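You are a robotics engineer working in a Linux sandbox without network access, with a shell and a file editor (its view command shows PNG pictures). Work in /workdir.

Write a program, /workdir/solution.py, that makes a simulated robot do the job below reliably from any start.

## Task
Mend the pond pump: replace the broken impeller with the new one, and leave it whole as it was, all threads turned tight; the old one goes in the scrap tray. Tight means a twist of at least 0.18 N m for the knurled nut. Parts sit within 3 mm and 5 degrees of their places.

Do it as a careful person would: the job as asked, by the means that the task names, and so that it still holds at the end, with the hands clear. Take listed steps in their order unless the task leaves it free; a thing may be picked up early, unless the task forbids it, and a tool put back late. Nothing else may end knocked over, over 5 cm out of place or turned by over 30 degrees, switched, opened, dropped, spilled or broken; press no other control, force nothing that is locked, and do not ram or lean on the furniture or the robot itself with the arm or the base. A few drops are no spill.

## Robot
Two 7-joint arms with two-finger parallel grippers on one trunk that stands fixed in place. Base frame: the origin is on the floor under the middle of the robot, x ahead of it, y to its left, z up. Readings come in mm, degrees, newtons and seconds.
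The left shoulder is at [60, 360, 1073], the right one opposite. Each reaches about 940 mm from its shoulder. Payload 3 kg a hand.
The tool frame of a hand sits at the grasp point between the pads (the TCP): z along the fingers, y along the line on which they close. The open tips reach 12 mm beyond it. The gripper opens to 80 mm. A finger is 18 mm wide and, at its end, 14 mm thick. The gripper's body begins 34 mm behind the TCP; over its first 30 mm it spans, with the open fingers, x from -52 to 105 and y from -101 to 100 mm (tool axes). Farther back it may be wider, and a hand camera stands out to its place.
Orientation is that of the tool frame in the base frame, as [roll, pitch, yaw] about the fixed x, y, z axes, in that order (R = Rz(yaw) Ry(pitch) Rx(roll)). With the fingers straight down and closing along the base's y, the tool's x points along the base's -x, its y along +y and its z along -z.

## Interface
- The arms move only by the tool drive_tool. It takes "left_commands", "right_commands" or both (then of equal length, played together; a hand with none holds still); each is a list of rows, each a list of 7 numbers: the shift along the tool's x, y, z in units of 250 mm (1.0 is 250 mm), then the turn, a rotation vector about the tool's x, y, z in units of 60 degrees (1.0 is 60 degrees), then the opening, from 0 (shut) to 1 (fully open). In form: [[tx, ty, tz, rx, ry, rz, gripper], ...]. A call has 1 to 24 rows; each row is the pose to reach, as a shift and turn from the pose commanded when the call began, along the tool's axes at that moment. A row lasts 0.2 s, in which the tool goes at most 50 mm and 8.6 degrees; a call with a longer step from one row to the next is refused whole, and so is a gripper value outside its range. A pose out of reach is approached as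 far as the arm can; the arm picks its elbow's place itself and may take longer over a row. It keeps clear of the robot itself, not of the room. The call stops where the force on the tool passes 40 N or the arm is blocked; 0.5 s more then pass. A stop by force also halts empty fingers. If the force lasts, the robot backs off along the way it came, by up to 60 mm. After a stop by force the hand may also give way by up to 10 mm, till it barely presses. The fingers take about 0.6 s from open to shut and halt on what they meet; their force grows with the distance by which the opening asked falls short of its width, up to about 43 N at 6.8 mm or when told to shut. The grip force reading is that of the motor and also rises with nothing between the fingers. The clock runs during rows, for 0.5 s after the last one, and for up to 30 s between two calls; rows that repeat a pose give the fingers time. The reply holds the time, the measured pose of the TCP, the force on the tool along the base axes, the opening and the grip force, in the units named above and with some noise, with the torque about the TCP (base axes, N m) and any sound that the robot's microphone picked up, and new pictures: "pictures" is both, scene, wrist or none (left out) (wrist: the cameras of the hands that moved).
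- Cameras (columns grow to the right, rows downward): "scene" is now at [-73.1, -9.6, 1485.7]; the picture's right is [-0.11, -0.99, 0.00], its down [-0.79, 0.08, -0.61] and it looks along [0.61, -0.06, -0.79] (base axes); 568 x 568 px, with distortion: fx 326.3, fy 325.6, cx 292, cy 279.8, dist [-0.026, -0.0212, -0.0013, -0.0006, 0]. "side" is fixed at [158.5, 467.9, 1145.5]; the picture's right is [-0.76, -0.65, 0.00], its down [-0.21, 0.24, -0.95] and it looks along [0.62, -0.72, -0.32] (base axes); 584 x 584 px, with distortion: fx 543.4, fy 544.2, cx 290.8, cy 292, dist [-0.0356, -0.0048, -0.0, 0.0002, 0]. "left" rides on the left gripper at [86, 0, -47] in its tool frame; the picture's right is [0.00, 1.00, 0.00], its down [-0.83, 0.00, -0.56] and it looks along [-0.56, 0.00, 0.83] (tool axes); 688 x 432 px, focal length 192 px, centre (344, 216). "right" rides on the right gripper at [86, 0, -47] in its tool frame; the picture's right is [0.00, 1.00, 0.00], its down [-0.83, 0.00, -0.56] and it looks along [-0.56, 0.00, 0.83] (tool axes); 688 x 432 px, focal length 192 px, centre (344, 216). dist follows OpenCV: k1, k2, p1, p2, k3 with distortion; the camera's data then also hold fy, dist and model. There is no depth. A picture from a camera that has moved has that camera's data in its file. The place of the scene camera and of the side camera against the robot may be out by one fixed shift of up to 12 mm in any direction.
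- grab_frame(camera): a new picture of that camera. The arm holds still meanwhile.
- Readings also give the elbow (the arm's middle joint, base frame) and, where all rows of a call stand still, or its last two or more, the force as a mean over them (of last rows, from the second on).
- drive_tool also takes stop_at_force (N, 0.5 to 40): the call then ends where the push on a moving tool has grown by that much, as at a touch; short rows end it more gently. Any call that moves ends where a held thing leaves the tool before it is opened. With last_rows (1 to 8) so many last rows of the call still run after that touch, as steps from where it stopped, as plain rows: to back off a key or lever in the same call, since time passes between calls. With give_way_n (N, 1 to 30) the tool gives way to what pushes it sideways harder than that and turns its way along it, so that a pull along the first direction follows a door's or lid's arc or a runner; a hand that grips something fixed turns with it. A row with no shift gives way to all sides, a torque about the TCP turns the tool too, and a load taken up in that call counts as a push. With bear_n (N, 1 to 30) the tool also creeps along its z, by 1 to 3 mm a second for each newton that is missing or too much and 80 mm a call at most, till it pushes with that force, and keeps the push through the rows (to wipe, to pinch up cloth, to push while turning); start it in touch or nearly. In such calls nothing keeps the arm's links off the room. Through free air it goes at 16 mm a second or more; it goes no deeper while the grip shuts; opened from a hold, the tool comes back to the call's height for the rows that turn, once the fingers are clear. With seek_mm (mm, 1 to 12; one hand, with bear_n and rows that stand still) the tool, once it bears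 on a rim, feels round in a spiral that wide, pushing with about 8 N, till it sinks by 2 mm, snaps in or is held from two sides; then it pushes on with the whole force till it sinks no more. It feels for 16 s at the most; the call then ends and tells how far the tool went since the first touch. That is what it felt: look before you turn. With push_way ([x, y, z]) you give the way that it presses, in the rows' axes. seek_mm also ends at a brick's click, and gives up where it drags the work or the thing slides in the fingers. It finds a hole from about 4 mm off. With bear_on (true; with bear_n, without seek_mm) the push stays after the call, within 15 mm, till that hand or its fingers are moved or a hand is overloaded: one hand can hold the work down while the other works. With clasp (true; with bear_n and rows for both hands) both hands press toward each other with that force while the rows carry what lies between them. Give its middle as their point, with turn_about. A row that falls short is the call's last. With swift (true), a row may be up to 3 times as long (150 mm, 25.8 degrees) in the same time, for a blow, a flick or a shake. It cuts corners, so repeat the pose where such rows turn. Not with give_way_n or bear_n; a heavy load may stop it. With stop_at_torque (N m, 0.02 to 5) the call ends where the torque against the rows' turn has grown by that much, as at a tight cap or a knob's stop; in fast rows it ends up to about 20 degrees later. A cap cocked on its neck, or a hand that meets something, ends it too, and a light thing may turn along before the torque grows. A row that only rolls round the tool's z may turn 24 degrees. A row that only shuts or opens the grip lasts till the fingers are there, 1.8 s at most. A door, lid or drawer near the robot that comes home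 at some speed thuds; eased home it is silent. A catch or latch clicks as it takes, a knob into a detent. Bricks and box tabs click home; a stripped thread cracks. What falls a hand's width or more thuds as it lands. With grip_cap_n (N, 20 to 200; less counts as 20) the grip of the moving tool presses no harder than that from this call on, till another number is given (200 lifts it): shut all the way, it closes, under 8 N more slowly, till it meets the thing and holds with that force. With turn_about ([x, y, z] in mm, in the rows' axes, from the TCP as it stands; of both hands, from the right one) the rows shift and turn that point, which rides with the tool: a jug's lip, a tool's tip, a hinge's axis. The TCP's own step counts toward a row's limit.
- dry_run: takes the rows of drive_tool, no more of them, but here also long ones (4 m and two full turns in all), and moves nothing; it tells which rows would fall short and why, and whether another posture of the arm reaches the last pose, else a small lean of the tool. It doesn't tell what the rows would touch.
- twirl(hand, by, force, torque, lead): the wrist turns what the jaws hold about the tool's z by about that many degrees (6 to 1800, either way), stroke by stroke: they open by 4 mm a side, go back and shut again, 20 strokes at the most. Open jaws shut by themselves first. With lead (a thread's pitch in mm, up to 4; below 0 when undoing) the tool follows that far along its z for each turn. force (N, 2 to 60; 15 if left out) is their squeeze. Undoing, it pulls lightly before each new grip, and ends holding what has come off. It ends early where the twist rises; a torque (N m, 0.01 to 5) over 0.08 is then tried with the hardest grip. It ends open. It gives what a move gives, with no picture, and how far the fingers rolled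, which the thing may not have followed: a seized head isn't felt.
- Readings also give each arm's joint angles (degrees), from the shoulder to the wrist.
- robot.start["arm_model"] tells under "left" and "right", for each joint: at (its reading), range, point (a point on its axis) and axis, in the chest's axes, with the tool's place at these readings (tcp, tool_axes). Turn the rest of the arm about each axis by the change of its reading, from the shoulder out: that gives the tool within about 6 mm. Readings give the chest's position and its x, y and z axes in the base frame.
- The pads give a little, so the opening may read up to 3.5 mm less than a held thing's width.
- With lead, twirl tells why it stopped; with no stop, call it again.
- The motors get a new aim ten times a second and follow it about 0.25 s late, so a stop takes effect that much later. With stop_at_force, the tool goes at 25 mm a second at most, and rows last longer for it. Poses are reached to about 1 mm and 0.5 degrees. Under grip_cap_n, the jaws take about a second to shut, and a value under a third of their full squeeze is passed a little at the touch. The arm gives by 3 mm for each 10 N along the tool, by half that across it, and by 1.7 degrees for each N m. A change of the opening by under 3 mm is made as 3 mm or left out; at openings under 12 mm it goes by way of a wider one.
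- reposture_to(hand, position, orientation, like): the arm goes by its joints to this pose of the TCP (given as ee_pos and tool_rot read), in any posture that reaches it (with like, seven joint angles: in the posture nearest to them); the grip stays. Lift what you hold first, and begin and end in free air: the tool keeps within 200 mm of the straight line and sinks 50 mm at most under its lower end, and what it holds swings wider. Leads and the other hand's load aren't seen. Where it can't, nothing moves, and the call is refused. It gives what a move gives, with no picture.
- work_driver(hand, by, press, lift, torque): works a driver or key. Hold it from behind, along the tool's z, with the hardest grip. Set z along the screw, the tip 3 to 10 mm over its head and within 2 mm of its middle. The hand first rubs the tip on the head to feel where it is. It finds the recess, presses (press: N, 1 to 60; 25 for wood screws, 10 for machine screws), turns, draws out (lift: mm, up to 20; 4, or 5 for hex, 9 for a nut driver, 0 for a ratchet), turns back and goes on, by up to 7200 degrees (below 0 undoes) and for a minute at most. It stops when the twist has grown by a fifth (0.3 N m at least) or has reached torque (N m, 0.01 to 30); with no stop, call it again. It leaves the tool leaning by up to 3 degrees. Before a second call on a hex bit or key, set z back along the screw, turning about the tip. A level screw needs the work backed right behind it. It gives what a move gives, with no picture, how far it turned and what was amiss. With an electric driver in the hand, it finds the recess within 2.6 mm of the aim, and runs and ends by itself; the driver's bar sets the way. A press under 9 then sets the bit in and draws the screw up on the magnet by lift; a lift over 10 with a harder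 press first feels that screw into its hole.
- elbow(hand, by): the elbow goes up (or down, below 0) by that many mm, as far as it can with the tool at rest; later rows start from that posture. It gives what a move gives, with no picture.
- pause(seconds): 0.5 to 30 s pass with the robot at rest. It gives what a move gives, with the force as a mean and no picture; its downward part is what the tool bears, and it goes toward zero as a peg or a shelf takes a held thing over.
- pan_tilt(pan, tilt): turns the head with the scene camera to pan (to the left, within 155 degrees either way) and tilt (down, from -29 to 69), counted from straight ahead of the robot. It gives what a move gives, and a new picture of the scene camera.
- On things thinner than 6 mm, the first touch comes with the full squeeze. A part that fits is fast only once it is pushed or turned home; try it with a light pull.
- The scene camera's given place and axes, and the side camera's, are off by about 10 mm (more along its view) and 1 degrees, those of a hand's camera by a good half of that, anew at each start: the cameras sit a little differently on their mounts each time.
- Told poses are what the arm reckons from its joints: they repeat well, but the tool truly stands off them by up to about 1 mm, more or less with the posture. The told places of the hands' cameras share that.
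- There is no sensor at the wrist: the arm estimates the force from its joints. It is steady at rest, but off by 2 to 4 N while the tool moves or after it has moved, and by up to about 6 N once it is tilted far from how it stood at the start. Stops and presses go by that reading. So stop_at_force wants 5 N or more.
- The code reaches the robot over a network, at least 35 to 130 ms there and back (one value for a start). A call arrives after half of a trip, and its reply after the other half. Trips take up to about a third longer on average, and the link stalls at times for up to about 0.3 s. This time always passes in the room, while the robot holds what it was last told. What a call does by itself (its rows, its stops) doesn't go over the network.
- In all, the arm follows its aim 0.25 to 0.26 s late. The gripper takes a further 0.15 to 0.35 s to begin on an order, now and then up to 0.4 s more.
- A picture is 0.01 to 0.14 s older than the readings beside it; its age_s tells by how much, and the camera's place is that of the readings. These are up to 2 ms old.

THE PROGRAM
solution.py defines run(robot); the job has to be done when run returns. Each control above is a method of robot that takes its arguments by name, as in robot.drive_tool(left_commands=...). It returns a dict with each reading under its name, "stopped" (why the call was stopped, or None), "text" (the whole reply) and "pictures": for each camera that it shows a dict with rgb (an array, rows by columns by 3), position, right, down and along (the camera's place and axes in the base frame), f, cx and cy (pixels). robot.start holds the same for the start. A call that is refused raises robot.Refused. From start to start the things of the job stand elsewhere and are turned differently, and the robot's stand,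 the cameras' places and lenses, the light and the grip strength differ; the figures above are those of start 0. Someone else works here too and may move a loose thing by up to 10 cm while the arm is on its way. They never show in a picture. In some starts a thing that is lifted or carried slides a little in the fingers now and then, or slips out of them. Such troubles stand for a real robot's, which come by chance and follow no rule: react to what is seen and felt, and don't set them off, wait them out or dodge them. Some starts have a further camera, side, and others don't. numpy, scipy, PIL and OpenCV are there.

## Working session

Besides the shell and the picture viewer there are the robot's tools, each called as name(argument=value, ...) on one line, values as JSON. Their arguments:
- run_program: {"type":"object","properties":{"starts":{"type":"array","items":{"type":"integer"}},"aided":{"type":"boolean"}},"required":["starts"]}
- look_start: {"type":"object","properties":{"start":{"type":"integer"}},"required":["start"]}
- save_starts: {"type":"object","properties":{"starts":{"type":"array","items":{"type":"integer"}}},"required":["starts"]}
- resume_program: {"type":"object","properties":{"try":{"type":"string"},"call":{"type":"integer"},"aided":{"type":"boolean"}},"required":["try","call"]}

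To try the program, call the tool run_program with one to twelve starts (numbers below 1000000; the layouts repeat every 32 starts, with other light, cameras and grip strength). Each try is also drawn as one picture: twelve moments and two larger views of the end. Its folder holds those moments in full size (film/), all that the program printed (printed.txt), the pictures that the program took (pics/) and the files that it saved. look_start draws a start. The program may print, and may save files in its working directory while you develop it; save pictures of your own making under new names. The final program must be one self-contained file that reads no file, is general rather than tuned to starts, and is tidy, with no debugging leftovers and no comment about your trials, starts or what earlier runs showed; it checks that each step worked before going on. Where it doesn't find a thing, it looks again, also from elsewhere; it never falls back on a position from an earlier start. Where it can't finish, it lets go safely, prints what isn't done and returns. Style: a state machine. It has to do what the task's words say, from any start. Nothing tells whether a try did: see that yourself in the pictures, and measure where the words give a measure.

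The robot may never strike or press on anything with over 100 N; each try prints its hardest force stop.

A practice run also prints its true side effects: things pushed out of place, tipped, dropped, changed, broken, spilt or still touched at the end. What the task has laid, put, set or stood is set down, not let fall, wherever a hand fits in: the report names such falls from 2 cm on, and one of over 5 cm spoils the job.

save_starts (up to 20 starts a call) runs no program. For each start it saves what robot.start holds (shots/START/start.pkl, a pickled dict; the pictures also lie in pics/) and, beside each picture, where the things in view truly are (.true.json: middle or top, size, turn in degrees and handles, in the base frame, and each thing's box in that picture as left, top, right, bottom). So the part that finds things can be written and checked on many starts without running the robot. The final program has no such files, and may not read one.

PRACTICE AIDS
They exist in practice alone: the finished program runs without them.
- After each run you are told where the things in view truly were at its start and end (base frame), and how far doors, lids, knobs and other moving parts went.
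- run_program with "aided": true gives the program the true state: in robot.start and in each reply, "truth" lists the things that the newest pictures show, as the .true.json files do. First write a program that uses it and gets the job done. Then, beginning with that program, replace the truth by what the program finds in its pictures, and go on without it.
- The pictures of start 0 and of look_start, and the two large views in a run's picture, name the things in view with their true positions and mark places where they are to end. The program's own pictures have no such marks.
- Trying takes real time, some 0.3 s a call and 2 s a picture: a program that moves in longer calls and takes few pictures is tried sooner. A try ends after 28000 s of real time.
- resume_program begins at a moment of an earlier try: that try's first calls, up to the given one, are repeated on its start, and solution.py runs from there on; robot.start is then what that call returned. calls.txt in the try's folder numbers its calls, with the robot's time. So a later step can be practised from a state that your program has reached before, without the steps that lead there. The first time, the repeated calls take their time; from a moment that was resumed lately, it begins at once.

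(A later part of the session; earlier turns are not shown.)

View /workdir/runs/038_start4003/film.png

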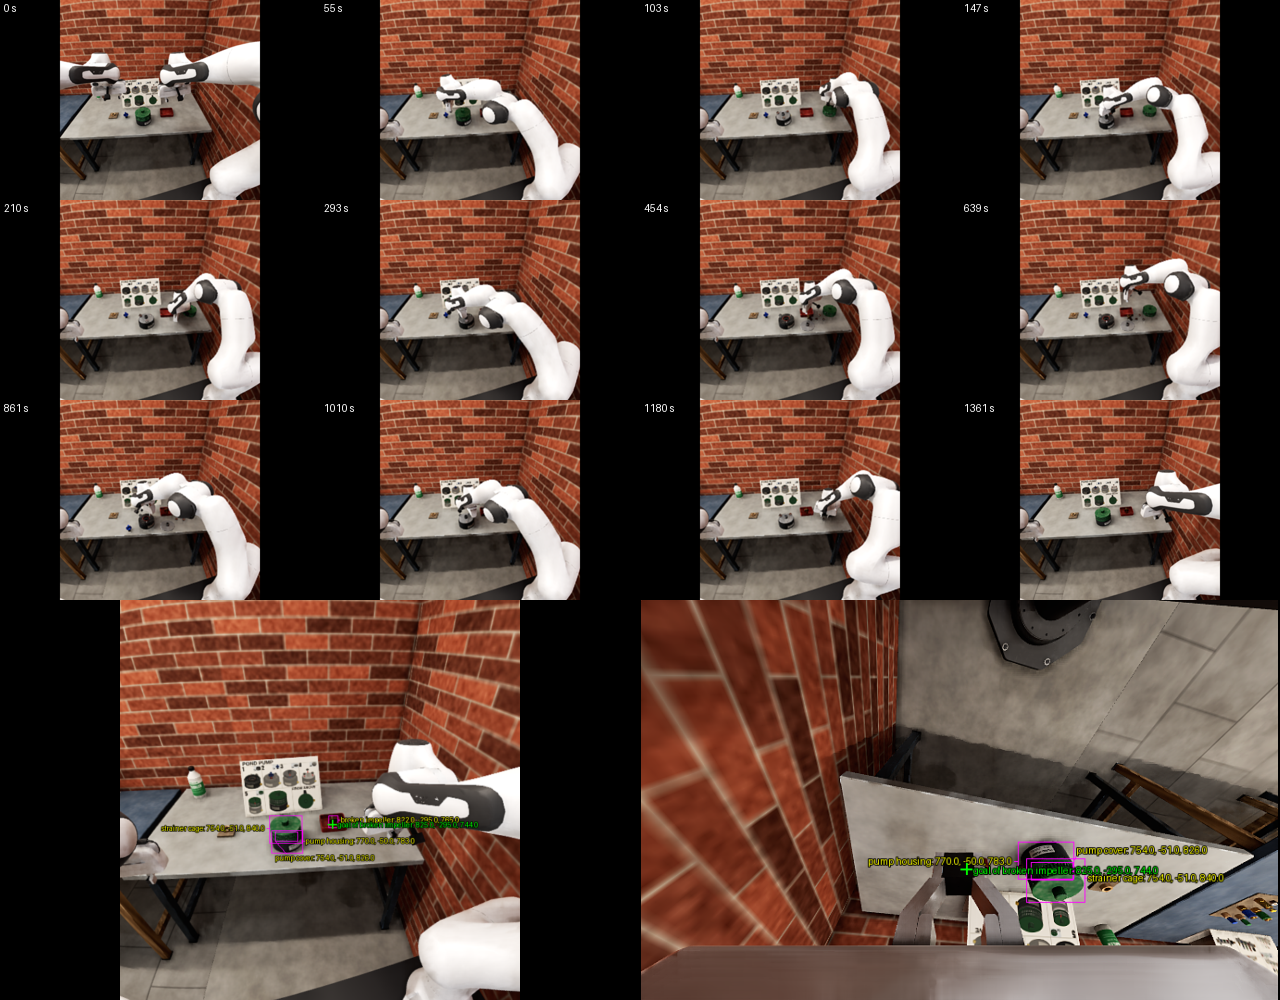

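View /workdir/runs/038_start4009/film.png

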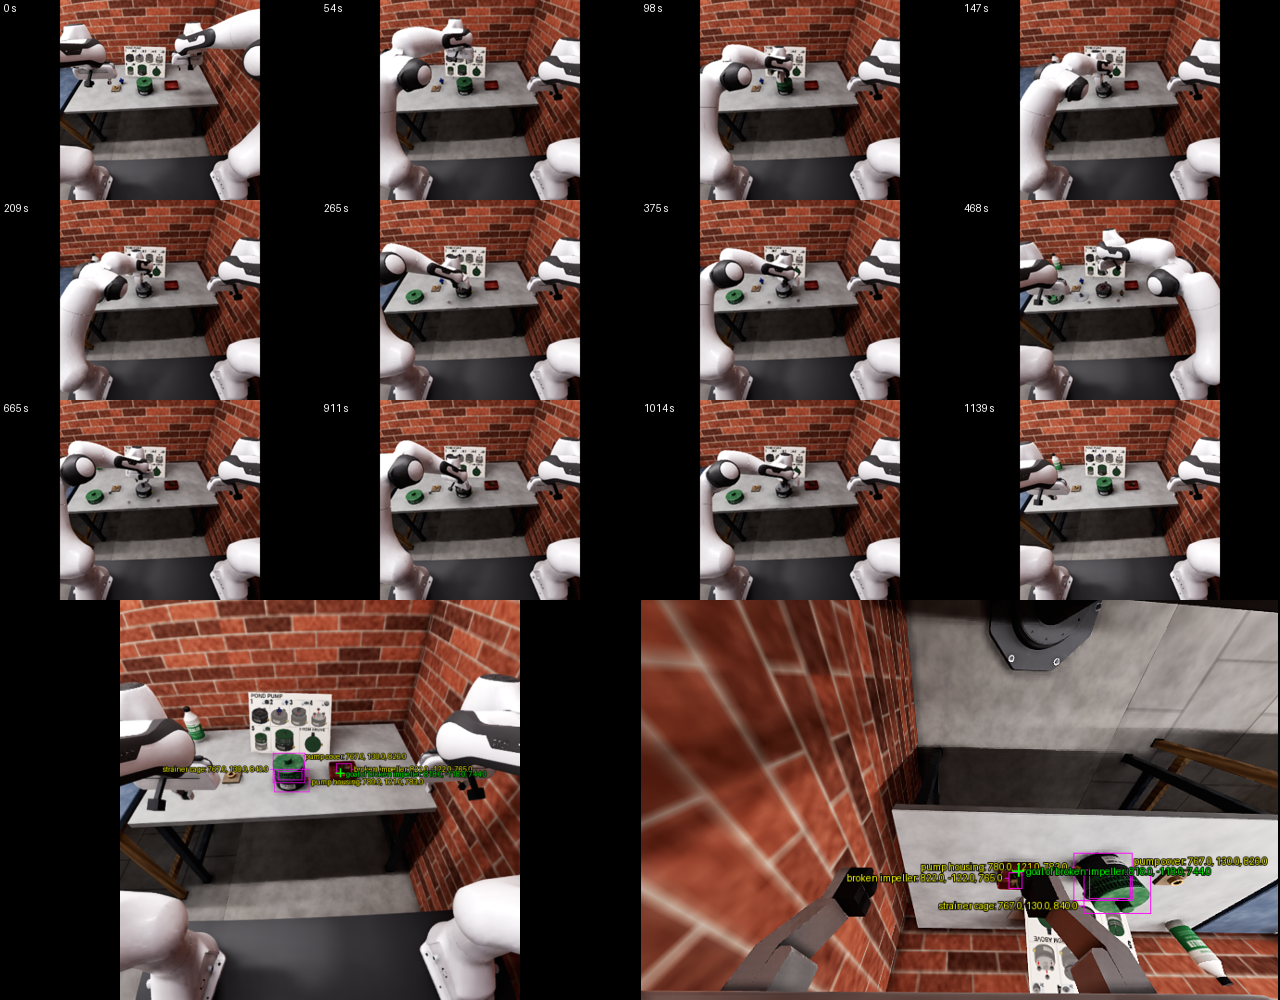

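```bash
cd /workdir; ls runs/038_start4003 runs/038_start4003/pics | head -150; cat src/c_job.py | sed -n 1,330p
```

```text
runs/038_start4003:
calls.txt
film
film.png
pics
printed.txt
solution.py

runs/038_start4003/pics:
000_left.json
000_left.png
000_right.json
000_right.png
000_scene.json
000_scene.png
000_side.json
000_side.png
002_right.json
002_right.png
005_left.json
005_left.png
009_right.json
009_right.png
010_right.json
010_right.png
012_right.json
012_right.png
013_right.json
013_right.png
015_right.json
015_right.png
016_right.json
016_right.png
017_right.json
017_right.png
019_right.json
019_right.png
020_right.json
020_right.png
022_right.json
022_right.png
024_right.json
024_right.png
025_right.json
025_right.png
027_right.json
027_right.png
041_right.json
041_right.png
042_right.json
042_right.png
054_right.json
054_right.png
055_right.json
055_right.png
056_right.json
056_right.png
108_right.json
108_right.png
109_right.json
109_right.png
159_right.json
159_right.png
160_right.json
160_right.png
207_right.json
207_right.png
218_right.json
218_right.png
219_right.json
219_right.png
229_right.json
229_right.png
230_right.json
230_right.png
231_right.json
231_right.png
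232_right.json
232_right.png
234_right.json
234_right.png
235_right.json
235_right.png
236_right.json
236_right.png
243_right.json
243_right.png
244_right.json
244_right.png
245_right.json
245_right.png
246_right.json
246_right.png
247_right.json
247_right.png
249_right.json
249_right.png
250_right.json
250_right.png
256_right.json
256_right.png
258_right.json
258_right.png
259_right.json
259_right.png
260_right.json
260_right.png
261_right.json
261_right.png
262_right.json
262_right.png
264_right.json
264_right.png
270_right.json
270_right.png
271_right.json
271_right.png
272_right.json
272_right.png
273_right.json
273_right.png
274_right.json
274_right.png
276_right.json
276_right.png
277_right.json
277_right.png
278_right.json
278_right.png
279_right.json
279_right.png
280_right.json
280_right.png
281_right.json
281_right.png
282_right.json
282_right.png
284_right.json
284_right.png
285_right.json
285_right.png
286_right.json
286_right.png
287_right.json
287_right.png
288_right.json
288_right.png
290_right.json
290_right.png
296_right.json


# ---------------------------------------------------------------- planning

@dataclass
class Move:
    """One way to take a part from where it is to another place."""
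    cost: float
    arm: Arm = None
    grip: np.ndarray = None     # the hand's pose for taking it
    opening: float = None
    rough: bool = False         # a lying part is pinched anyhow, just to shift it
    leave: np.ndarray = None    # the hand's pose for leaving it
    stance: np.ndarray = None   # the part's stance then

    def __lt__(self, other):
        return self.cost < other.cost


def hand_points(poses, opening):
    """Points on the gripper's fingers, body, camera and wrist at each pose."""
    half, across = opening / 2, np.linspace(-101, 101, 13)
    finger = [(half, FINGER_TIP), (half + 14, FINGER_TIP), (half + 16, -4), (half + 28, -21)]
    fingers = [(x, side * y, z) for x in (-9, 9) for side in (-1, 1) for y, z in finger]
    body = [*product((-22, 0, 22), across, [-34]), *product((-32, 32), across[::2], (-70, -105))]
    outline = [(-52, -82), (-52, -40), (52, -70), (72, -52), (93, -43), (106, -60)]
    fittings = [(x, y, z) for y in (-17, 17) for x, z in outline]
    wrist = product((-55, 55), (-45, 0, 45), (-150, -200, -290))
    return poses[:, None, :3] + np.array([*fingers, *body, *fittings, *wrist]) @ tool_axes(poses).inv().as_matrix()


class Scene:
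    """What stands where, and the choice of places and grips among it."""

    def __init__(self):
        self.cage = Part('strainer cage', CAGE, CAGE_LOOK)
        self.cover = Part('pump cover', COVER, COVER_LOOK)
        self.nuts = [Part('knurled nut', NUT, NUT_LOOK) for _ in range(3)]
        self.old = Part('broken impeller', IMPELLER, OLD_LOOK)
        self.new = Part('new impeller', IMPELLER, NEW_LOOK, 'lost')
        self.parts = [self.cage, self.cover, *self.nuts, self.old, self.new]
        self.table = self.tray = None
        self.pump = self.home = self.bench = None   # where the pump is, belongs and is worked on
        self.stud_turn, self.home_turn = 0.0, None
        self.fitter = None                          # the arm that works on the pump
        self.bumps = []                             # things felt but not seen
        self.bad_poses = []                         # poses of the hand that did not work

    def seat_of(self, part):
        """A part's stance in the whole pump."""
        xy = self.pump
        if part.shape is NUT:
            xy = xy + STUD_CIRCLE * heading(self.stud_turn + 120 * self.nuts.index(part))
        return joined(xy, part.shape.seat, self.stud_turn, 0)

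    def move_pump(self, xy):
        self.pump = xy
        for part in self.parts:
            if part.where == 'pump':
                part.stance = raised(self.seat_of(part), part.stance[2] - part.shape.seat)

    def pump_look(self):
        """The figure that the pump shows from above, and the height of its underside."""
        for part in (self.cage, self.cover):
            if part.where == 'pump':
                return part.figure, part.stance[2]
        return HOUSING_LOOK, TABLE

    def pump_track(self):
        return np.vstack([self.pump, np.linspace(self.home, self.bench, 4)])

    def in_the_way(self, part):
        """Whether a part lies against the pump, in its path, on the tray or on the place kept for the cover."""
        needed = [(xy, 95) for xy in self.pump_track()]
        if part is not self.old:
            needed.append((self.tray, 50))
        if part is not self.cover and self.cover.spot is not None:
            needed.append((self.cover.spot, COVER.radius + 8))
        return any(norm(xy - part.xy) < radius + part.shape.radius for xy, radius in needed)

    def things(self, but=None, planned=False):
        """What stands on the table (or is planned to), as upright cylinders.

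        Each is x, y, radius, top, and whether it is solid or only has something somewhere in it.
        """
        solid = [(*self.seat_of(nut)[:2], 4, STUD_TOP) for nut in self.nuts]
        vague = self.bumps + ([] if self.tray is None else [(*self.tray, 80, CLUTTER)])
        for xy in self.pump_track() if planned else [self.pump]:
            solid += [(*xy, 70, DECK - 7), (*xy, 65, DECK + 25 * planned)]
            vague += [(*xy, 100, DECK - 15)]
        for part in self.parts:
            if part is not but and part.where in ('pump', 'table', 'tray'):
                solid += part.bulk(part.stance)
            if part is not but and planned and part.spot is not None:
                in_passing = part.shape is IMPELLER   # it needs its place, but only for a moment
                solid += part.bulk(joined(part.spot, TABLE - part.shape.height * in_passing, 0, 0))
        return np.vstack([joined(solid, 1), joined(vague, 0)])

    def odds(self, part, points, floor, eye):
        """How likely the middle of a lost part that rests on some level is to be seen at points.

        It does not float, it is not in or behind a known thing, and it is likeliest where the table was bare.
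        """
        things, xy, z = self.things(), points[..., :2], points[..., 2]
        below = norm(xy[..., None, :] - things[:, :2]) < things[:, 2] + part.shape.height
        support = np.where(below, things[:, 3], TABLE).max(-1, initial=CLUTTER)
        possible = (self.table.at(self.table.inland, xy) > 0) & (floor < support + 12)
        for twin in self.parts:
            if twin.figure is part.figure and twin.where != 'lost':
                possible = possible & (norm(xy - twin.xy) > 16)
        for share in np.linspace(0, 0.6, 16):
            at = (points + share * (eye - points))[..., None, :]
            depth = np.minimum(things[:, 2] - norm(at[..., :2] - things[:, :2]), things[:, 3] - at[..., 2])
            possible = possible & (depth * things[:, 4] < 4.5).all(-1)
        return possible * np.where((self.table.at(self.table.room, xy) > 8) & (z < TABLE + part.shape.height), 1.15, 1)

    def effort(self, arm, poses, opening, things):
        """How awkward each pose of the open hand is; infinite if the hand cannot get there."""
        low, high = arm.yaw_range(poses[:, :2])
        wound, lean = abs(poses[:, 3] - (low + high) / 2), abs(poses[:, 4])
        effort = lean * (0.8 + lean / 200) + 0.15 * np.maximum(wound - 90, 0)
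        for bad in self.bad_poses:
            effort += np.maximum(120 - norm((poses - bad) * (1, 1, 0, 2, 3)), 0)
        points = hand_points(poses, opening)
        possible = arm.reaches(poses) & (wound <= (high - low) / 2) & (points[..., 2].min(1) > TABLE + 0.5)
        abreast = joined(poses[:, None, :1], points[..., 1])   # a wall may stand beside the table
        overhang = -self.table.at(self.table.inland, abreast).min(1)
        effort += 8 * np.maximum(overhang - 45, 0)
        possible &= overhang < 85
        effort[~possible] = np.inf
        points = points[possible]
        beside = norm(points[..., None, :2] - things[:, :2]) - things[:, 2]
        gaps = np.maximum(beside, 2 * (points[..., None, 2] - things[:, 3])).min(1)
        from_clutter = np.maximum(self.table.at(self.table.room, points[..., :2]), 2 * (points[..., 2] - CLUTTER))
        effort[possible] += 3 * np.clip(18 - joined(gaps, from_clutter.min(1)), 0, 30).sum(1)
        effort[possible] += np.where((gaps * things[:, 4] < -1.5).any(1), np.inf, 0)
        return effort

    def grips(self, part, stance, leans, rough=False):
        """The poses that take a part at a stance; unless rough, the fingers close across its axis."""
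        shape, (turn, tilt) = part.handle if stance[4] else part.shape, stance[3:]
        aligned = tilt % 180 and not rough
        spacing = 180 if aligned else 30 if part is self.cover else 15
        attitudes = np.array(list(product(turn % spacing + np.arange(-360, 360, spacing), leans)))
        point = stance[:3] + (shape.height / 2 if rough else shape.hold if tilt else shape.grip) * axis_of(stance)
        poses = np.vstack([joined(point + aside * joined(heading(attitudes[:, 0] + 90), 0), *attitudes.T)
                           for aside in {shape.aside, -shape.aside}])
        lowest = stance[2] - part.figure.rest_height(tilt) + tip_depth(poses[:, 4]) + 1
        if aligned:
            return drawn_back(poses, np.maximum(lowest - point[2], 0)[:, None] / axis_of(poses)[:, 2:])
        poses = drawn_back(poses, 9 * rough)   # a rough grip is with the very tips
        poses[:, 2] = lowest if rough else np.maximum(point[2], lowest)
        return poses

    def plan(self, arm, part, goal, may_lean=True, loyalty=6):
        """The handiest move of a part to a stance, or to as upright a stance there as can be had.

        `loyalty` is the cost of turning the hand from how it stands.
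        """
        shape, tilt, best = part.handle, part.stance[4], Move(np.inf)
        leans = np.arange(-48, 61, 4) if tilt or may_lean else [0]
        for rough in (False, True) if tilt and shape.span and goal[2] == TABLE else (False,):
            grips, opening = self.grips(part, part.stance, leans, rough), shape.span if rough else shape.opening
            swing = norm(grips[:, 3:] - arm.aim[3:])
            costs = self.effort(arm, grips, opening, self.things(part)) + 0.03 * swing + loyalty * (swing > 5)
            if rough:
                costs += 100 + shape.trouble(tilt)
            elif opening < 2 * (shape.radius - shape.aside):   # the fingers cannot come past its body
                costs[axis_of(grips) @ axis_of(part.stance) < -0.25] = np.inf
            for k in np.argsort(costs):
                if costs[k] < best.cost:
                    move = Move(costs[k], arm, grips[k], opening, rough)
                    best = min(best, self.plan_leave(part, move, goal, best.cost))
        return best

    def plan_leave(self, part, move, goal, limit=np.inf):
        """Complete a move, whose grip is chosen, in the handiest way that costs less than a limit."""
        shape, grip, (turn, tilt) = part.shape, move.grip, part.stance[3:]
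        as_it_was = wrap(goal[3] - turn) if part is self.cage and goal[2] == CAGE.seat else 0
        spins, tilts = as_it_was + np.arange(-180, 181, 30), {*np.arange(0, max(tilt - 40, 1), 4), tilt}
        if part is self.cover and goal[2] == DECK:
            spins = wrap(goal[3] - turn, 120) + (np.zeros(1) if part.where == 'pump' else np.arange(-240, 241, 120))
        if move.rough or part is self.old:
            tilts = {tilt}
        if part.handle.aside:   # from any other tilt it would tumble away
            tilts = {88, CAGE_ASKEW}
        spin, left = np.array(list(product(spins, tilts))).T
        side = np.sign(grip[4] - 10 if tilt == 180 else cos_sin(grip[3] - turn)[0])
        stances = joined(goal[:2], goal[2] + part.figure.rest_height(left),
                         spin + np.where(left < tilt, grip[3] + 90 * (1 - side), turn), left)
        stances[:, :2] -= part.shape.height / 2 * axis_of(stances)[:, :2]
        leaves = joined(np.zeros(3), grip[3] + spin, grip[4] - side * (tilt - left))
        foot = tool_axes(grip).inv().apply(part.stance[:3] - grip[:3])
        leaves[:, :3] = stances[:, :3] - tool_axes(leaves).apply(foot)
        costs = move.cost + (0.15 if shape.span else 0.4) * abs(spin - as_it_was)
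        costs += shape.trouble(left) * (not move.rough)
        costs[(costs >= limit) | (leaves[:, 4] < -48) | (leaves[:, 4] > 60)] = np.inf
        worthy = costs < np.inf
        if worthy.any():
            costs[worthy] += self.effort(move.arm, leaves[worthy], move.opening, self.things(part))
        lying = (costs < limit) & (left > shape.tipping[0]) & (part is not self.old)
        if lying.any():   # it will have to be taken again
            again = joined(goal[:2], goal[2] + 17, self.fitter.unwound(goal[:2], stances[lying, 3]), 36)
            costs[lying] += np.minimum(self.effort(self.fitter, again, shape.opening, self.things(part)), 200)
        k = costs.argmin()
        return replace(move, cost=costs[k], leave=leaves[k], stance=stances[k])

    def free_spots(self, part, also=None, toward=None, away=None):
        """Yield a part's stance at clear places in the fitter's reach, the best first. The last is kept for it.

        With `also`, that arm has to reach them too, on the part's way from or to `toward`.
        With `away`, they leave room for the hand round that place.
        """
        def effort_at(other, xy):
            poses = self.grips(other, joined(xy, TABLE, 0, 0), [0])
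            return self.effort(self.fitter, poses, other.shape.opening, self.things(other, planned=True)).min()

        shape, table = part.shape, self.table
        spots = table.GRID[::2, ::2][table.room[::2, ::2] > max(shape.radius, 30)]
        poses = joined(spots, TABLE + shape.grip, 0, 0)
        things = self.things(part, planned=True)
        room = (norm(spots[:, None] - things[:, :2]) - things[:, 2]).min(1) - shape.radius
        bare, inland = table.at(table.room, spots), table.at(table.inland, spots)
        cost = norm(spots - (self.bench if part.spot is None else part.spot))
        wanted = 120 if part.stance[4] else 40   # setting a part upright takes more room
        cost += 3 * np.maximum(wanted - room, 0) + 3 * np.maximum(wanted - bare, 0)
        cost += 12 * np.maximum(shape.radius + 12 - bare, 0)
        cost += 1.5 * np.maximum(130 - inland, 0) + 1.5 * np.maximum(60 - self.fitter.slack(poses), 0)
        if also:
            cost += 4 * np.maximum(20 - also.slack(poses), 0)
        if toward is not None:
            cost += 0.3 * norm(spots - toward)
        usable = (room > 12) & (inland > 35) & (self.fitter.slack(poses) > 10)
        if away is not None:
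            usable &= norm(spots - away) > 150 + shape.radius
        others = [(p, p.xy if p.spot is None else p.spot) for p in self.parts
                  if p is not part and (p.where == 'table' or p.spot is not None)]
        part.spot = None
        others = [(p, xy, effort_at(p, xy)) for p, xy in others]
        for bearable, k in product((15, 90, 300), np.argsort(cost)):
            part.spot = spots[k]
            if usable[k] and all(effort_at(p, xy) <= max(before, bearable) + 1
                                 for p, xy, before in [(part, part.spot, 0)] + others if norm(xy - part.spot) < 220):
                usable &= norm(spots - part.spot) > 60
                yield joined(part.spot, TABLE, 0, 0)
        part.spot = None

    def free_spot(self, part, also=None, toward=None):
        stance = next(self.free_spots(part, also, toward), None)
        if stance is None:
            raise Setback(f'there is no free place for the {part.name}')
        return stance

    def plan_places(self, arms):
        """Choose where the pump is worked on and where its parts wait."""
        fitter, z = self.fitter, TABLE + IMPELLER.grip
        outward = heading(fitter.outward(self.pump))
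        farthest_nut = joined(self.pump + STUD_CIRCLE * outward, NUT.seat + NUT.grip, 0, 0)
        short = 20 - fitter.slack(farthest_nut)
        self.bench = self.pump - (short if short > 8 else 0) * outward
        for part in self.parts:
            part.spot = None
        self.free_spot(self.cover)
        for part, far_end in ((self.old, self.tray), (self.new, self.new.xy)):
            there = joined(far_end, z, 0, 0)
            if fitter.slack(there) < 0:
                self.free_spot(part, max(arms, key=lambda arm: arm.slack(there)), far_end)
        for part in (*self.nuts, self.cage):
            self.free_spot(part)

    def safe_levels(self, poses, opening, load=None, load_foot=None):
        """For each pose of the hand, the least height at which it and its load clear everything."""
        points, things = hand_points(poses, opening), self.things()
        margins = np.full(points.shape[1], 16.0)
        if load:
            underside = poses[:, :3] + tool_axes(poses).apply(load_foot) - (load.stance[2] - load.floor + 4) * UP
            points = np.concatenate([points, underside[:, None]], 1)
            margins = np.r_[margins, 10 + load.shape.radius]
        near = norm(points[..., None, :2] - things[:, :2]) - things[:, 2] < margins[:, None]
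        tops = np.where(near, things[:, 3], TABLE).max(-1)
        if self.table:
            unknown = (self.table.at(self.table.room, points[..., :2]) < margins - 8)
            tops = np.maximum(tops, CLUTTER * unknown)
        return poses[:, 2] + (tops + 10 - points[..., 2]).max(-1)


# ---------------------------------------------------------------- looking and handling

class Worker(Scene):
    """The skills that the job is made of."""

    SURE = 0.49    # the least score at which a figure counts as seen
    LIKELY = 0.3   # a score that is worth a closer look

    def __init__(self, robot):
        super().__init__()
        self.robot = robot
        self.arms = [Arm(robot, 'left'), Arm(robot, 'right')]
        self.arm = None                # the arm now at work; the other rests
        self.held = self.move = None   # the part in the hand, and the move that it is on
        self.held_foot = np.zeros(3)   # the middle of the held part's underside, in tool axes
        self.early_touch = 0.0         # how much too early it touched down at the last try

    # ---- getting about

    def use(self, arm):
        if arm is not self.arm:
            self.rest()
            self.arm = arm
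            arm.unwind(arm.ready)
        elif arm.contorted:
            self.travel(arm.ready)
            arm.unwind(arm.ready)
        if arm.mount is None and arm is not self.fitter:
            self.calibrate(doubt=1)

    def rest(self):
        if self.arm:
            self.travel(self.arm.ready)
            self.arm.unwind(self.arm.resting)
            self.arm = None

    def travel(self, goal, picture=False):
        """Rise, cross over and sink to a pose, at the end by feel where it is tight.

        A load is kept as low as it can be.
        """
        def levels_along(poses):
            return self.safe_levels(poses, max(arm.opening, arm.gap), self.held, self.held_foot)
```

```bash
cd /workdir && sed -n 330,700p src/c_job.py
```

```text
        arm = self.arm
        shortfall = levels_along(goal[None])[0] - goal[2]
        tight = shortfall > 3
        above = raised(goal, shortfall * tight)
        stations = [arm.aim, above]
        if norm(np.delete(goal - arm.aim, 2)) > 9:
            steps = len(line(arm.aim, raised(goal, arm.aim[2] - goal[2]), 25))
            track = np.linspace(arm.aim, goal, steps + 1)
            spun = np.minimum(abs(track[:, 3] - arm.aim[3]), abs(track[:, 3] - goal[3]))
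            track[:, 4] *= np.clip(1.5 - spun / 30, 0, 1)   # a leaning hand would swing wide in a long spin
            track = arm.drawn_in(track)
            levels = levels_along(track)
            if self.held:
                levels = ndimage.maximum_filter1d(levels, 3) + (25 if np.ptp(track[:, 4]) > 2 else 0)
                track[:, 2] = np.minimum(np.maximum.accumulate(levels), np.maximum.accumulate(levels[::-1])[::-1])
                stations[1:1] = track
            else:
                stations[1:1] = self.empty_way(goal, max(levels.max() + 8, TABLE + 105))
        path = [arm.drawn_in(row) for a, b in zip(stations, stations[1:]) for row in line(a, b)]
        if tight:
            stopped = arm.play(path + [above]) or arm.creep(goal) or arm.play([goal] * 2, picture)
        else:
            stopped = arm.play(path + [goal] * (1 + picture), picture)
        self.check_hold()
        if stopped or norm(arm.pose - goal) > 8:
            arm.take_stock()
            self.bad_poses.append(goal)
            raise Setback(f'the {arm.side} hand did not get through')

    def empty_way(self, goal, level):
        """Stations for the empty hand, which spins fastest upright and on the spot."""
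        arm = self.arm
        first, last = (raised(pose, max(level - pose[2], 0)) for pose in (arm.aim, goal))
        if abs(goal[3] - first[3]) < 50:
            return [first, last]
        lows, highs = zip(arm.yaw_range(first[:2]), arm.yaw_range(goal[:2]))
        place = joined(arm.nearest_to(first[:2], first[2] + abs(first[4])), first[2] + abs(first[4]))
        yaw = np.clip(goal[3], max(lows) - 8, min(highs) + 8)
        return [first, joined(place, first[3], 0), joined(place, yaw, 0), last]

    # ---- looking

    def look(self, pose):
        arm = self.arm
        self.travel(pose, picture=True)
        arm.reckon()
        view = View(arm.reply['pictures'][arm.side], arm.mount)
        if self.table and arm.mount is not None:
            self.table.add(view)
        return view

    def look_round(self, xy, z, turns=(0,)):
        """Views from over a place, or from as near as the arm gets, with the hand turned in some ways."""
        arm = self.arm
        arm.opening = 80.0
        xy = arm.nearest_to(self.table.ashore(xy) if self.table else xy, z)
        poses = joined(xy, z, np.sort(arm.outward(xy) + arm.sign * np.array(turns)), 0)
        poses[:, 2] = max(z, *self.safe_levels(poses, arm.opening) + 6)
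        return [self.look(pose) for pose in (poses if arm.aim[3] < poses[:, 3].mean() else poses[::-1])]

    def calibrate(self, doubt):
        """Learn how the hand camera sits on its mount, by looking at the pump from all round."""
        arm, (figure, z) = self.arm, self.pump_look()
        station = arm.nearest_to(self.pump, DECK + 180)
        height = DECK + 112 + 0.35 * norm(station - self.pump)
        aside = 60 * heading(arm.outward(station) + 90)
        sightings = []
        for xy, rise, turns in ((station + aside, 50, [0]), (station - aside, 50, [0]), (station, 0, ALL_ROUND)):
            for view in self.look_round(xy, height + rise, turns):
                found = figure.find_roughly(view, self.pump, 65, z)
                if found and found[0][0] > self.SURE:
                    sightings.append((view, found[0][1]))
        if len(sightings) < 3:
            raise Setback('the pump is not to be seen')
        arm.mount, stance = find_mount(figure, sightings, joined(self.pump, z, 0, 0), doubt)
        self.move_pump(stance[:2])

    def look_at_pump(self, turns=(0,)):
        """Measure the pump's middle and the bearing of its studs afresh."""
        self.use(self.fitter)
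        figure, z = self.pump_look()
        close = DECK + (110 if figure is CAGE_LOOK else 75)
        for rise in (0, 0, 100, 0, 200, 0, 0):
            views = self.look_round(self.pump, close + rise, (0,) if rise else turns)
            found = figure.confirm(views[-1], joined(self.pump, z, 0, 0), 40 + 1.5 * rise)
            if not found or found[0][0] < self.SURE:
                continue
            middle = figure.refine(views, found[0][1], (1, 1, 0, 0, 0))[:2]
            settled = not rise and norm(middle - self.pump) < 15
            if settled and figure is not CAGE_LOOK:
                features = [(NUT_LOOK, nut.stance[2]) if nut.where == 'pump' else (STUD_LOOK, NUT.seat)
                            for nut in self.nuts]
                self.stud_turn += wrap(find_turn(views, middle, features)[0] - self.stud_turn, 120)
            self.move_pump(middle)
            if settled:
                return
        raise Setback('the pump is not to be seen')

    def measure_pump(self):
        self.look_at_pump(ALL_ROUND)

    def look_at_tray(self):
        for height in (190, 300):
            tray = self.table.find_tray(self.look_round(self.tray, TABLE + height)[0])
            if tray is not None:
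                self.tray = tray
                return
        raise Setback('the tray is not to be seen')

    def sight(self, part, view):
        """Confirm a part near its known stance, and take its exact place from the view."""
        if part.where == 'pump' and part.shape is IMPELLER:
            found = HOUSING_LOOK.confirm(view, joined(self.pump, TABLE, 0, 0), 20)
        else:
            found = part.figure.confirm(view, part.stance, 20)
        found = [stance for score, stance in found
                 if score > min(self.LIKELY + 0.02 * norm(stance[:2] - part.stance[:2]), self.SURE)]
        if not found:
            self.bad_poses.append(self.arm.aim)
            expected = part.xy
            if part.where == 'pump':
                self.look_at_pump()
            if norm(part.xy - expected) < 5:
                part.where = 'lost'
            raise Setback(f'the {part.name} is not where it was')
        stance = found[0]
        if part is self.cover and part.where != 'pump' and not stance[4]:
            stance[3] = find_turn([view], stance[:2], [(HOLE_LOOK, stance[2] + 6)] * 3)[0]
        elif not stance[4] % 180:
            stance[3] = part.stance[3]
        part.stance = joined(stance[:2], part.stance[2], *stance[3:])
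        if part.where == 'pump' and part.shape is not NUT:
            self.move_pump(part.xy)

    def scan(self, part, xy, z, within, turns):
        """Look round from over a place. Returns the stances that the part might have near it, with their scores."""
        there = joined(xy, DECK, 0, 0)
        self.use(max(self.arms, key=lambda arm: min(arm.slack(there), 0) + 110 * (arm is self.arm)))
        views = self.look_round(xy, z - 0.4 * min(self.arm.slack(there), 0), turns)
        floors = {TABLE, DECK, part.shape.seat} | ({CHAMBER} if part.shape is IMPELLER else set())
        return part.figure.hunt(views, xy, within, floors, partial(self.odds, part))

    def examine(self, part, stance):
        """Look closely from all round at what may be a lost part. Returns whether it is that."""
        top = max(cylinder[3] for cylinder in part.bulk(stance))
        found = self.scan(part, part.figure.middle(stance)[:2], top + 65, 60, ALL_ROUND)
        if found and found[0][0] > self.SURE:
            self.note_stance(part, found[0][1])
        return part.where != 'lost'

    def locate(self, part):
        """Search for a lost part, ever wider round its last place."""
        things, examined = self.things(), []
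        ground = things[norm(things[:, :2] - part.xy) < things[:, 2] + 70, 3].max(initial=TABLE)
        ring = [part.xy + distance * heading(angle) for distance in (200, 400) for angle in (90, 270, 180, 0)]
        places = [(part.xy, min(ground + part.shape.height, TABLE + 125) + 75, 180), (part.xy, TABLE + 240, 400)]
        places += [(xy, TABLE + 200, 300) for xy in ring if self.table.at(self.table.inland, xy) > 100]
        for place in places:
            for score, stance in self.scan(part, *place, (-50, 50))[:4]:
                xy = part.figure.middle(stance)[:2]
                if score > self.LIKELY and all(norm(xy - other) > 25 for other in examined):
                    examined.append(xy)
                    if self.examine(part, stance):
                        return
        raise Setback(f'the {part.name} is not to be found')

    def note_stance(self, part, stance):
        """Take a found part as seated, in the tray or loose, by its stance."""
        part.moved_to(stance)
        part.where, part.spot = 'table', None
        seat = self.seat_of(part)
        if not part.stance[4] and norm(part.xy - seat[:2]) < 4 and abs(stance[2] - seat[2] - 2) < 7:
            part.where = 'pump'
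            part.stance = raised(seat, np.clip(stance[2] - seat[2], 0, THREAD))
        elif part is self.old and norm(part.xy - self.tray) < 55 and part.floor < TABLE + 10:
            part.where = 'tray'
        elif abs(part.floor - TABLE) < 2.5:
            part.stance[2] += TABLE - part.floor

    # ---- handling

    def check_hold(self):
        part, arm = self.held, self.arm
        if part and (arm.gap < 0.45 * part.handle.width or 'left the' in (arm.reply['stopped'] or '')):
            turn = part.stance[3] + arm.pose[3] - self.move.grip[3]
            self.held, part.where, part.stance = None, 'lost', joined(arm.pose[:2], TABLE, turn, 0)
            raise Setback(f'the {part.name} slipped out of the fingers')

    def reach_round(self, part, choose_move):
        """Bring the open fingers round a part, by sight. Returns the move that this begins."""
        arm, move = self.arm, choose_move()
        for loyalty in (20, 60, 150, 300, 600):
            arm.opening = move.opening
            self.sight(part, self.look(drawn_back(move.grip, 45)))
            move = choose_move(loyalty=loyalty)
            if norm(drawn_back(move.grip, 45) - arm.aim) < 9 and move.opening == arm.opening:
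                break
        else:
            raise Setback(f'the {part.name} does not keep still')
        arm.go(drawn_back(move.grip, 32), step=8, wait=1)
        if arm.creep(move.grip) and norm(arm.pose - move.grip) > 3:
            self.bad_poses.append(move.grip)
            if part.where == 'table':
                part.where = 'lost'
            raise Setback(f'the hand met something beside the {part.name}')
        return move

    def shut_on(self, part, squeeze, rough=False):
        arm, width = self.arm, part.handle.width
        arm.jaws(0.0, squeeze)
        empty = arm.gap < 0.45 * width
        if empty or not rough and abs(arm.gap - width) > 3:
            self.bad_poses.append(arm.aim)
            if empty or part.where == 'table':
                part.where = 'lost'
            raise Setback(f'the fingers missed the {part.name}')

    def plan_move(self, part, goal, **options):
        move = self.plan(self.arm, part, goal, **options)
        if move.cost == np.inf:
            raise Setback(f'the {part.name} is out of reach')
        return move

    def lift(self, part, move):
        """Take up the gripped part, making sure that the pump does not come along."""
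        arm, seated, centred = self.arm, part.where == 'pump', not (move.rough or part.handle.aside)
        self.held_foot = arm.axes.inv().apply(part.stance[:3] - arm.pose[:3]) * (1, not centred, 1)
        self.held, self.move, self.early_touch, part.where = part, move, 0.0, 'hand'
        if seated:
            first = min(part.shape.lead_in, 20)
            arm.rise(first, step=8, wait=1)
            self.check_hold()
            if arm.push < -12:
                arm.rise(-first, step=4)
                self.let_go('pump', part.stance)
                raise Setback(f'the {part.name} sticks')
            arm.rise(part.shape.lead_in - first, step=14)
            self.check_hold()

    def pick(self, part, goal, may_lean=True):
        """Take a part in a grip that suits its goal. Returns the move."""
        move = self.reach_round(part, partial(self.plan_move, part, goal, may_lean=may_lean))
        gently = move.rough or part.shape is NUT and not part.stance[4]
        self.shut_on(part, SOFT_GRIP if gently else HARD_GRIP, move.rough)
        self.lift(part, move)
        return move

    def bring_over(self, move, height):
        """Carry the held part to over its goal. Returns the TCP's height for leaving it there."""
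        place = move.stance[:3] - tool_axes(move.leave).apply(self.held_foot)
        self.travel(raised(joined(place, *move.leave[3:]), height))
        return place[2]

    def let_go(self, where, stance):
        arm, part = self.arm, self.held
        self.held, part.where, part.stance, part.spot = None, where, stance, None
        arm.jaws(self.move.opening)
        arm.go(drawn_back(arm.aim, 32), step=12)

    def put(self, move):
        """Set the held part down on the table or in the tray.

        If it touches as early at two places, it has only slid in the fingers. A tilted part may touch
        late, as it swivels in them.
        """
        over = self.arm.feel_down(self.bring_over(move, 18), 3)
        self.check_hold()
        if over > 11 and abs(over - self.early_touch) > 2 or over < -5 and not move.stance[4]:
            self.early_touch = over
            self.bumps.append((*move.stance[:2], 15, CLUTTER))
            raise Setback(f'the place for the {self.held.name} is not level')
        self.let_go('lost' if move.stance[4] else 'table', move.stance)

    def set_aside(self, part, away=None):
        """Bring a part to a free place in the fitter's reach, as upright as one move can make it.

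        If no hand can get at it, its nearest neighbour is moved away instead.
        """
        choices = [(self.plan(arm, part, goal).cost + 20 * (arm is not self.fitter) + 6 * rank, arm, goal)
                   for arm in self.arms for rank, goal in zip(range(10), self.free_spots(part, arm, away=away))]
        cost, arm, goal = min(choices, key=lambda choice: choice[0], default=(np.inf, None, None))
        if cost == np.inf:
            gaps = {p: norm(p.xy - part.xy) - p.shape.radius
                    for p in self.parts if p.where == 'table' and p is not part}
            if away is not None or min(gaps.values(), default=np.inf) > 120:
                part.where = 'lost'
                raise Setback(f'the {part.name} is out of reach')
            self.set_aside(min(gaps, key=gaps.get), away=part.xy)
            return
        part.spot = goal[:2]
        self.use(arm)
        self.put(self.pick(part, goal))
        part.where = 'lost'
        if not self.examine(part, part.stance):
            self.locate(part)

    def install(self, part):
        """Bring a part from the table into its seat, feeling for the seat if it catches."""
        may_lean = part is self.cage
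        for bearable in range(100, 700, 100):
            if not part.stance[4] and self.plan(self.fitter, part, self.seat_of(part), may_lean).cost < bearable:
                break
            self.set_aside(part)
        else:
            raise Setback(f'the {part.name} cannot be set upright within reach')
        self.measure_pump()
        arm, rest = self.arm, THREAD if part.shape is NUT else 0
        move = self.pick(part, raised(self.seat_of(part), rest), may_lean)
        z = self.bring_over(move, part.shape.lead_in - rest + 12)
        error = (arm.pose - arm.aim) * (1, 1, 0, 0, 0)
        arm.go(raised(arm.aim - 0.4 * error, -8), step=4)
        caught = min((part.shape.lead_in - rest) / 2, 10)
        if arm.feel_down(z, caught) > caught:
            self.check_hold()
            arm.play([arm.aim] * 3, bear_n=6, seek_mm=4)
            arm.take_stock()
            if arm.feel_down(z, caught) > caught and not arm.rise(12, step=4, stop_at_force=10):
                raise Setback(f'the {part.name} does not go into its seat')
        self.check_hold()
        if arm.pose[2] < z - 4:
            raise Setback(f'the {part.name} missed its seat')
        self.let_go('pump', move.stance)

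    def feel_top(self, part):
        """Feel with shut fingers how far a fitted part stands proud of its seat."""
        arm = self.arm
        if norm(arm.aim[:2] - part.xy) > 30 or arm.aim[2] > part.stance[2] + part.shape.grip + 40:
            self.travel(drawn_back(self.plan_move(part, part.stance).grip, 32))
        z = part.shape.seat + part.shape.height + tip_depth(arm.aim[4])
        arm.jaws(0.0)
        arm.go(joined(part.xy, z + 12, *arm.aim[3:]))
        return arm.feel_down(z, 1.5)

    def check_seat(self, part):
        proud = self.feel_top(part)
        self.arm.rise(15)
        if abs(proud) > 2.5:
            part.where, part.stance = 'table', raised(self.seat_of(part), proud)
            raise Setback(f'the {part.name} is not down in its seat')
        part.stance = self.seat_of(part)

    def drag_pump(self, xy, turn):
        """Slide the closed pump by the cover's tube, taking part of its weight."""
        arm, cover = self.arm, self.cover
        spin = np.clip(turn - self.stud_turn, -15, 15)
        self.reach_round(cover, partial(self.plan_move, cover, joined(xy, DECK, self.stud_turn + spin, 0)))
        self.shut_on(cover, HARD_GRIP)
        arm.rise(7, step=4)
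        give = 2 * heading(bearing(xy - self.pump))   # of the arm, under the drag
        arm.go(arm.aim + joined(xy - self.pump + give, 0, spin, 0), step=6, wait=2)
        arm.rise(-7, step=3, wait=1)
        arm.jaws(COVER.opening)
        arm.go(drawn_back(arm.aim, 40), step=12)
        self.move_pump(xy)
        self.look_at_pump()
        if norm(self.pump - xy) > 12:
            raise Setback('the pump did not follow the hand')

    def stroke(self, nut, start, end, squeeze):
        """Take a new grip on a nut at one yaw, and turn it to another along its thread."""
        arm = self.arm
        if arm.opening == 0:
            arm.jaws(NUT.opening)
        arm.go(joined(arm.aim[:3], start, 0))
        self.shut_on(nut, squeeze)
        rise = max((end - start) / 360, NUT.seat - nut.stance[2])
        stopped = arm.go(arm.aim + (0, 0, rise, end - start, 0))
        if stopped:
            raise Setback('the fingers lost their hold on a nut')
        nut.stance[2] += rise
```

```bash
cd /workdir && sed -n 700,990p src/c_job.py
```

```text
        nut.stance[2] += rise

    def reach_round_nut(self, nut, yaw):
        def from_above(**_):
            return Move(0, self.arm, joined(nut.xy, nut.stance[2] + NUT.grip, yaw, 0), NUT.opening)

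        self.reach_round(nut, from_above)

    def unscrew(self, nut, last_yaw):
        """Turn a nut off its thread, and end holding it at the given yaw."""
        arm = self.arm
        low, high = arm.yaw_range(nut.xy)
        self.reach_round_nut(nut, low)
        for _ in range(20):
            if nut.stance[2] + (last_yaw - low) / 360 < NUT.seat + THREAD + 0.2:
                self.stroke(nut, low, high, HARD_GRIP)
                continue
            self.stroke(nut, low, last_yaw, SOFT_GRIP)
            z = arm.pose[2]
            arm.rise(3.5, wait=1)
            if arm.pose[2] > z + 2:
                nut.stance[2] += arm.pose[2] - z
                return
            arm.rise(-4.5)
            nut.stance[2] -= 1
        raise Setback('a nut does not come off')

    def final_twist(self, nut, yaw):
        """Turn a nut on in small steps with the hardest grip. Returns the twist that it stood, in N m."""
        def twist_after_step():
            arm.go(arm.aim - (0, 0, 0, 5, 0))
            return arm.twist

        arm = self.arm
        arm.jaws(NUT.opening)
        arm.go(joined(arm.aim[:3], yaw, 0))
        idle = np.mean([twist_after_step() for _ in range(6)])
        self.shut_on(nut, HARD_GRIP)
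        twists = []
        while len(twists) < 14 and (len(twists) < 3 or min(twists[-3:]) < 0.3):
            twists.append(twist_after_step() - idle)
        return np.mean(sorted(twists)[-3:])

    def screw_down(self, nut):
        arm = self.arm
        low, high = arm.yaw_range(nut.xy)
        self.reach_round_nut(nut, high)
        while nut.stance[2] > NUT.seat + 0.05:
            self.stroke(nut, high, max(low, high - 360 * (nut.stance[2] - NUT.seat)), SOFT_GRIP)
        for _ in range(4):
            tight = self.final_twist(nut, low + 200) > 0.23
            if tight:
                break
            self.stroke(nut, high, low, SOFT_GRIP)
        arm.jaws(NUT.opening)
        arm.rise(24, step=12)
        proud = self.feel_top(nut)
        arm.rise(15)
        if not tight or abs(proud) > 1.7:
            nut.stance[2] = NUT.seat + max(proud, 0)
            nut.where = 'table' if proud > THREAD - 1.5 else 'pump'
            raise Setback('a nut is not tight yet')

    def free_hand(self):
        """Set down what is held, open the fingers and draw them back."""
        arm, part = self.arm, self.held
        if part:
            move = self.plan_leave(part, replace(self.move, cost=0), self.free_spot(part, arm))
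            if move.cost == np.inf:
                raise Setback(f'the {part.name} cannot be set down')
            self.put(move)
        elif arm and arm.aim[2] < TABLE + 170:
            arm.jaws(max(arm.opening, min(arm.gap + 8, 80.0)))
            arm.go(drawn_back(arm.aim, 35), step=15)


# ---------------------------------------------------------------- the job

class State(Enum):
    SURVEY = 'find the pump, the new impeller and the tray'
    CAGE_OFF = 'take the cage off'
    PUMP_NEAR = 'draw the pump within reach'
    NUTS_OFF = 'undo the nuts'
    COVER_OFF = 'take the cover off'
    OLD_OUT = 'put the broken impeller in the tray'
    NEW_IN = 'seat the new impeller'
    COVER_ON = 'seat the cover'
    NUTS_ON = 'turn the nuts tight'
    PUMP_BACK = 'slide the pump back to its place'
    CAGE_ON = 'press the cage on'
    DONE = 'nothing'


class Job(Worker):
    """The state machine. Each state has the method of its name, which returns the next state."""

    TRIES = 8

    def __init__(self, robot):
        super().__init__(robot)
        self.tight = []

    def run(self):
        state, setbacks = State.SURVEY, 0
        while state is not State.DONE and setbacks < self.TRIES:
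            try:
                if setbacks:
                    self.free_hand()
                if state is not State.SURVEY:
                    self.tidy_up()
                state, setbacks = getattr(self, state.name.lower())(), 0
            except (Setback, self.robot.Refused) as setback:
                setbacks += 1
                print(f'Trying to {state.value}: {setback}.')
        self.withdraw()
        undone = list(State)[list(State).index(state):-1]
        print('Not done: ' + '; '.join(s.value for s in undone) if undone else 'The pump is mended.')

    def tidy_up(self):
        """Find what has gone astray, and clear away what lies in the way."""
        for part in self.parts:
            if part.where == 'lost':
                self.locate(part)
            if part.where == 'table' and self.in_the_way(part):
                self.set_aside(part)

    def withdraw(self):
        try:
            if self.held:
                self.arm.feel_down(TABLE + self.held.shape.grip, 3)
                self.let_go('lost', self.held.stance)
            elif self.arm and self.arm.opening == 0 and self.arm.gap > 5:
                self.free_hand()
            self.rest()
        except (Setback, self.robot.Refused) as setback:
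            print(f'Withdrawing: {setback}.')

    def survey(self):
        self.rest()
        views = {}
        for arm in sorted(self.arms, key=lambda arm: -arm.sign * arm.aim[1]):
            arm.unwind(arm.ahead(383, 7, TABLE + 370, lean=-18))
            arm.play([arm.aim] * 2, picture=True)
            views[arm] = View(arm.reply['pictures'][arm.side], arm.mount)
        self.find_pump(views)
        self.calibrate(doubt=20)
        self.home = self.bench = self.pump
        view = views[self.fitter]
        view.remount(self.fitter.mount)
        self.table = TableMap(view, self.pump)
        views = [view, *views.values(), *self.look_round(self.pump, TABLE + 300)]
        self.tray = next((xy for xy in map(self.table.find_tray, views) if xy is not None), None)
        if self.tray is None:
            raise Setback('the tray is not to be seen')
        self.new.where = 'lost'
        found = best_first(entry for view in views[1:] for entry in NEW_LOOK.find(
            view, self.pump, 600, [TABLE], NEW_LOOK.rests, partial(self.odds, self.new)))
        self.new.moved_to(found[0][1] if found else self.cage.stance)
        self.locate(self.new)
        self.plan_places(self.arms)
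        return State.CAGE_OFF

    def find_pump(self, views):
        """Look more closely at what seemed to be the cage from afar, till it is found."""
        found = [entry for view in views.values() for entry in CAGE_LOOK.find_roughly(view, (0, 0), 1050, CAGE.seat)]
        for _, stance in best_first(found):
            self.rest()
            self.move_pump(stance[:2])
            self.fitter = max(self.arms, key=lambda arm: arm.slack(stance))
            for arm in self.arms:
                if arm is not self.fitter:
                    arm.unwind(arm.resting)
            self.use(self.fitter)
            closer = CAGE_LOOK.find_roughly(self.look_round(self.pump, TABLE + 270)[0], self.pump, 200, CAGE.seat)
            if closer and closer[0][0] > 0.6:
                self.move_pump(closer[0][1][:2])
                return
        raise Setback('the pump is not to be seen')

    def cage_off(self):
        if self.cage.where == 'pump':
            self.use(self.fitter)
            self.put(self.pick(self.cage, self.free_spot(self.cage)))
        return State.PUMP_NEAR

    def pump_near(self):
        self.look_at_pump()
        if self.home_turn is None:
            self.home_turn = self.stud_turn
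            self.cage.stance[3] += self.home_turn
        if min(self.fitter.slack(raised(nut.stance, NUT.grip)) for nut in self.nuts) < 10:
            self.drag_pump(self.bench, self.stud_turn)
        return State.NUTS_OFF

    def nuts_off(self):
        for nut in self.nuts:
            if nut.where == 'pump':
                self.look_at_pump()
                move = self.plan_move(nut, self.free_spot(nut), may_lean=False)
                self.unscrew(nut, move.grip[3])
                self.lift(nut, move)
                self.put(move)
                return State.NUTS_OFF
        return State.COVER_OFF

    def cover_off(self):
        if self.cover.where == 'pump':
            self.use(self.fitter)
            self.put(self.pick(self.cover, self.free_spot(self.cover), may_lean=False))
        return State.OLD_OUT

    def old_out(self):
        def in_tray():
            return joined(self.tray, TABLE + 4, 0, 0)

        old, seated = self.old, self.old.where == 'pump'
        if old.where == 'tray':
            return State.NEW_IN
        move = min((self.plan(arm, old, in_tray(), not seated) for arm in ([self.fitter] if seated else self.arms)),
                   key=lambda move: move.cost)
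        if move.arm:
            self.use(move.arm)
            self.look_at_tray()
            self.put(self.pick(old, in_tray(), not seated))
            self.look_at_tray()
            if norm(old.xy - self.tray) < 35:
                old.where = 'tray'
        elif seated or self.plan(self.fitter, old, joined(old.xy, old.floor, 0, 0)).arm:
            self.use(self.fitter)
            carrier = max(self.arms, key=lambda arm: arm.slack(in_tray()))
            self.put(self.pick(old, self.free_spot(old, carrier, self.tray), not seated))
            if not any(self.plan(arm, old, in_tray()).arm for arm in self.arms):
                raise Setback('the tray is out of reach')
        else:
            self.set_aside(old)
        return State.OLD_OUT

    def new_in(self):
        if self.new.where != 'pump':
            self.install(self.new)
        self.check_seat(self.new)
        return State.COVER_ON

    def cover_on(self):
        if self.cover.where != 'pump':
            self.install(self.cover)
        self.check_seat(self.cover)
        return State.NUTS_ON

    def nuts_on(self):
        for nut in self.nuts:
            if nut not in self.tight:
                if nut.where != 'pump':
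                    self.install(nut)
                self.screw_down(nut)
                self.tight.append(nut)
                return State.NUTS_ON
        return State.PUMP_BACK

    def pump_back(self):
        self.look_at_pump()
        for _ in range(4):
            if norm(self.pump - self.home) > 2.5 or abs(self.stud_turn - self.home_turn) > 4:
                self.drag_pump(self.home, self.home_turn)
        return State.CAGE_ON

    def cage_on(self):
        if self.cage.where != 'pump':
            self.install(self.cage)
        arm, snapped = self.arm, False
        proud = self.feel_top(self.cage)
        touch = arm.aim
        for depth in (8, 3, 3, 3, 3) if 0 < proud < 8 else ():
            arm.rise(-depth, step=2, wait=2)
            snapped = arm.heard('snap')
            if snapped or arm.push > 31:
                break
        arm.go(raised(touch, 12), step=8)
        proud = self.feel_top(self.cage)
        arm.rise(15)
        if abs(proud) > (3 if snapped else 1.2):
            self.cage.where = 'table'
            raise Setback('the cage did not snap on')
        return State.DONE


def run(robot):
    Job(robot).run()
```

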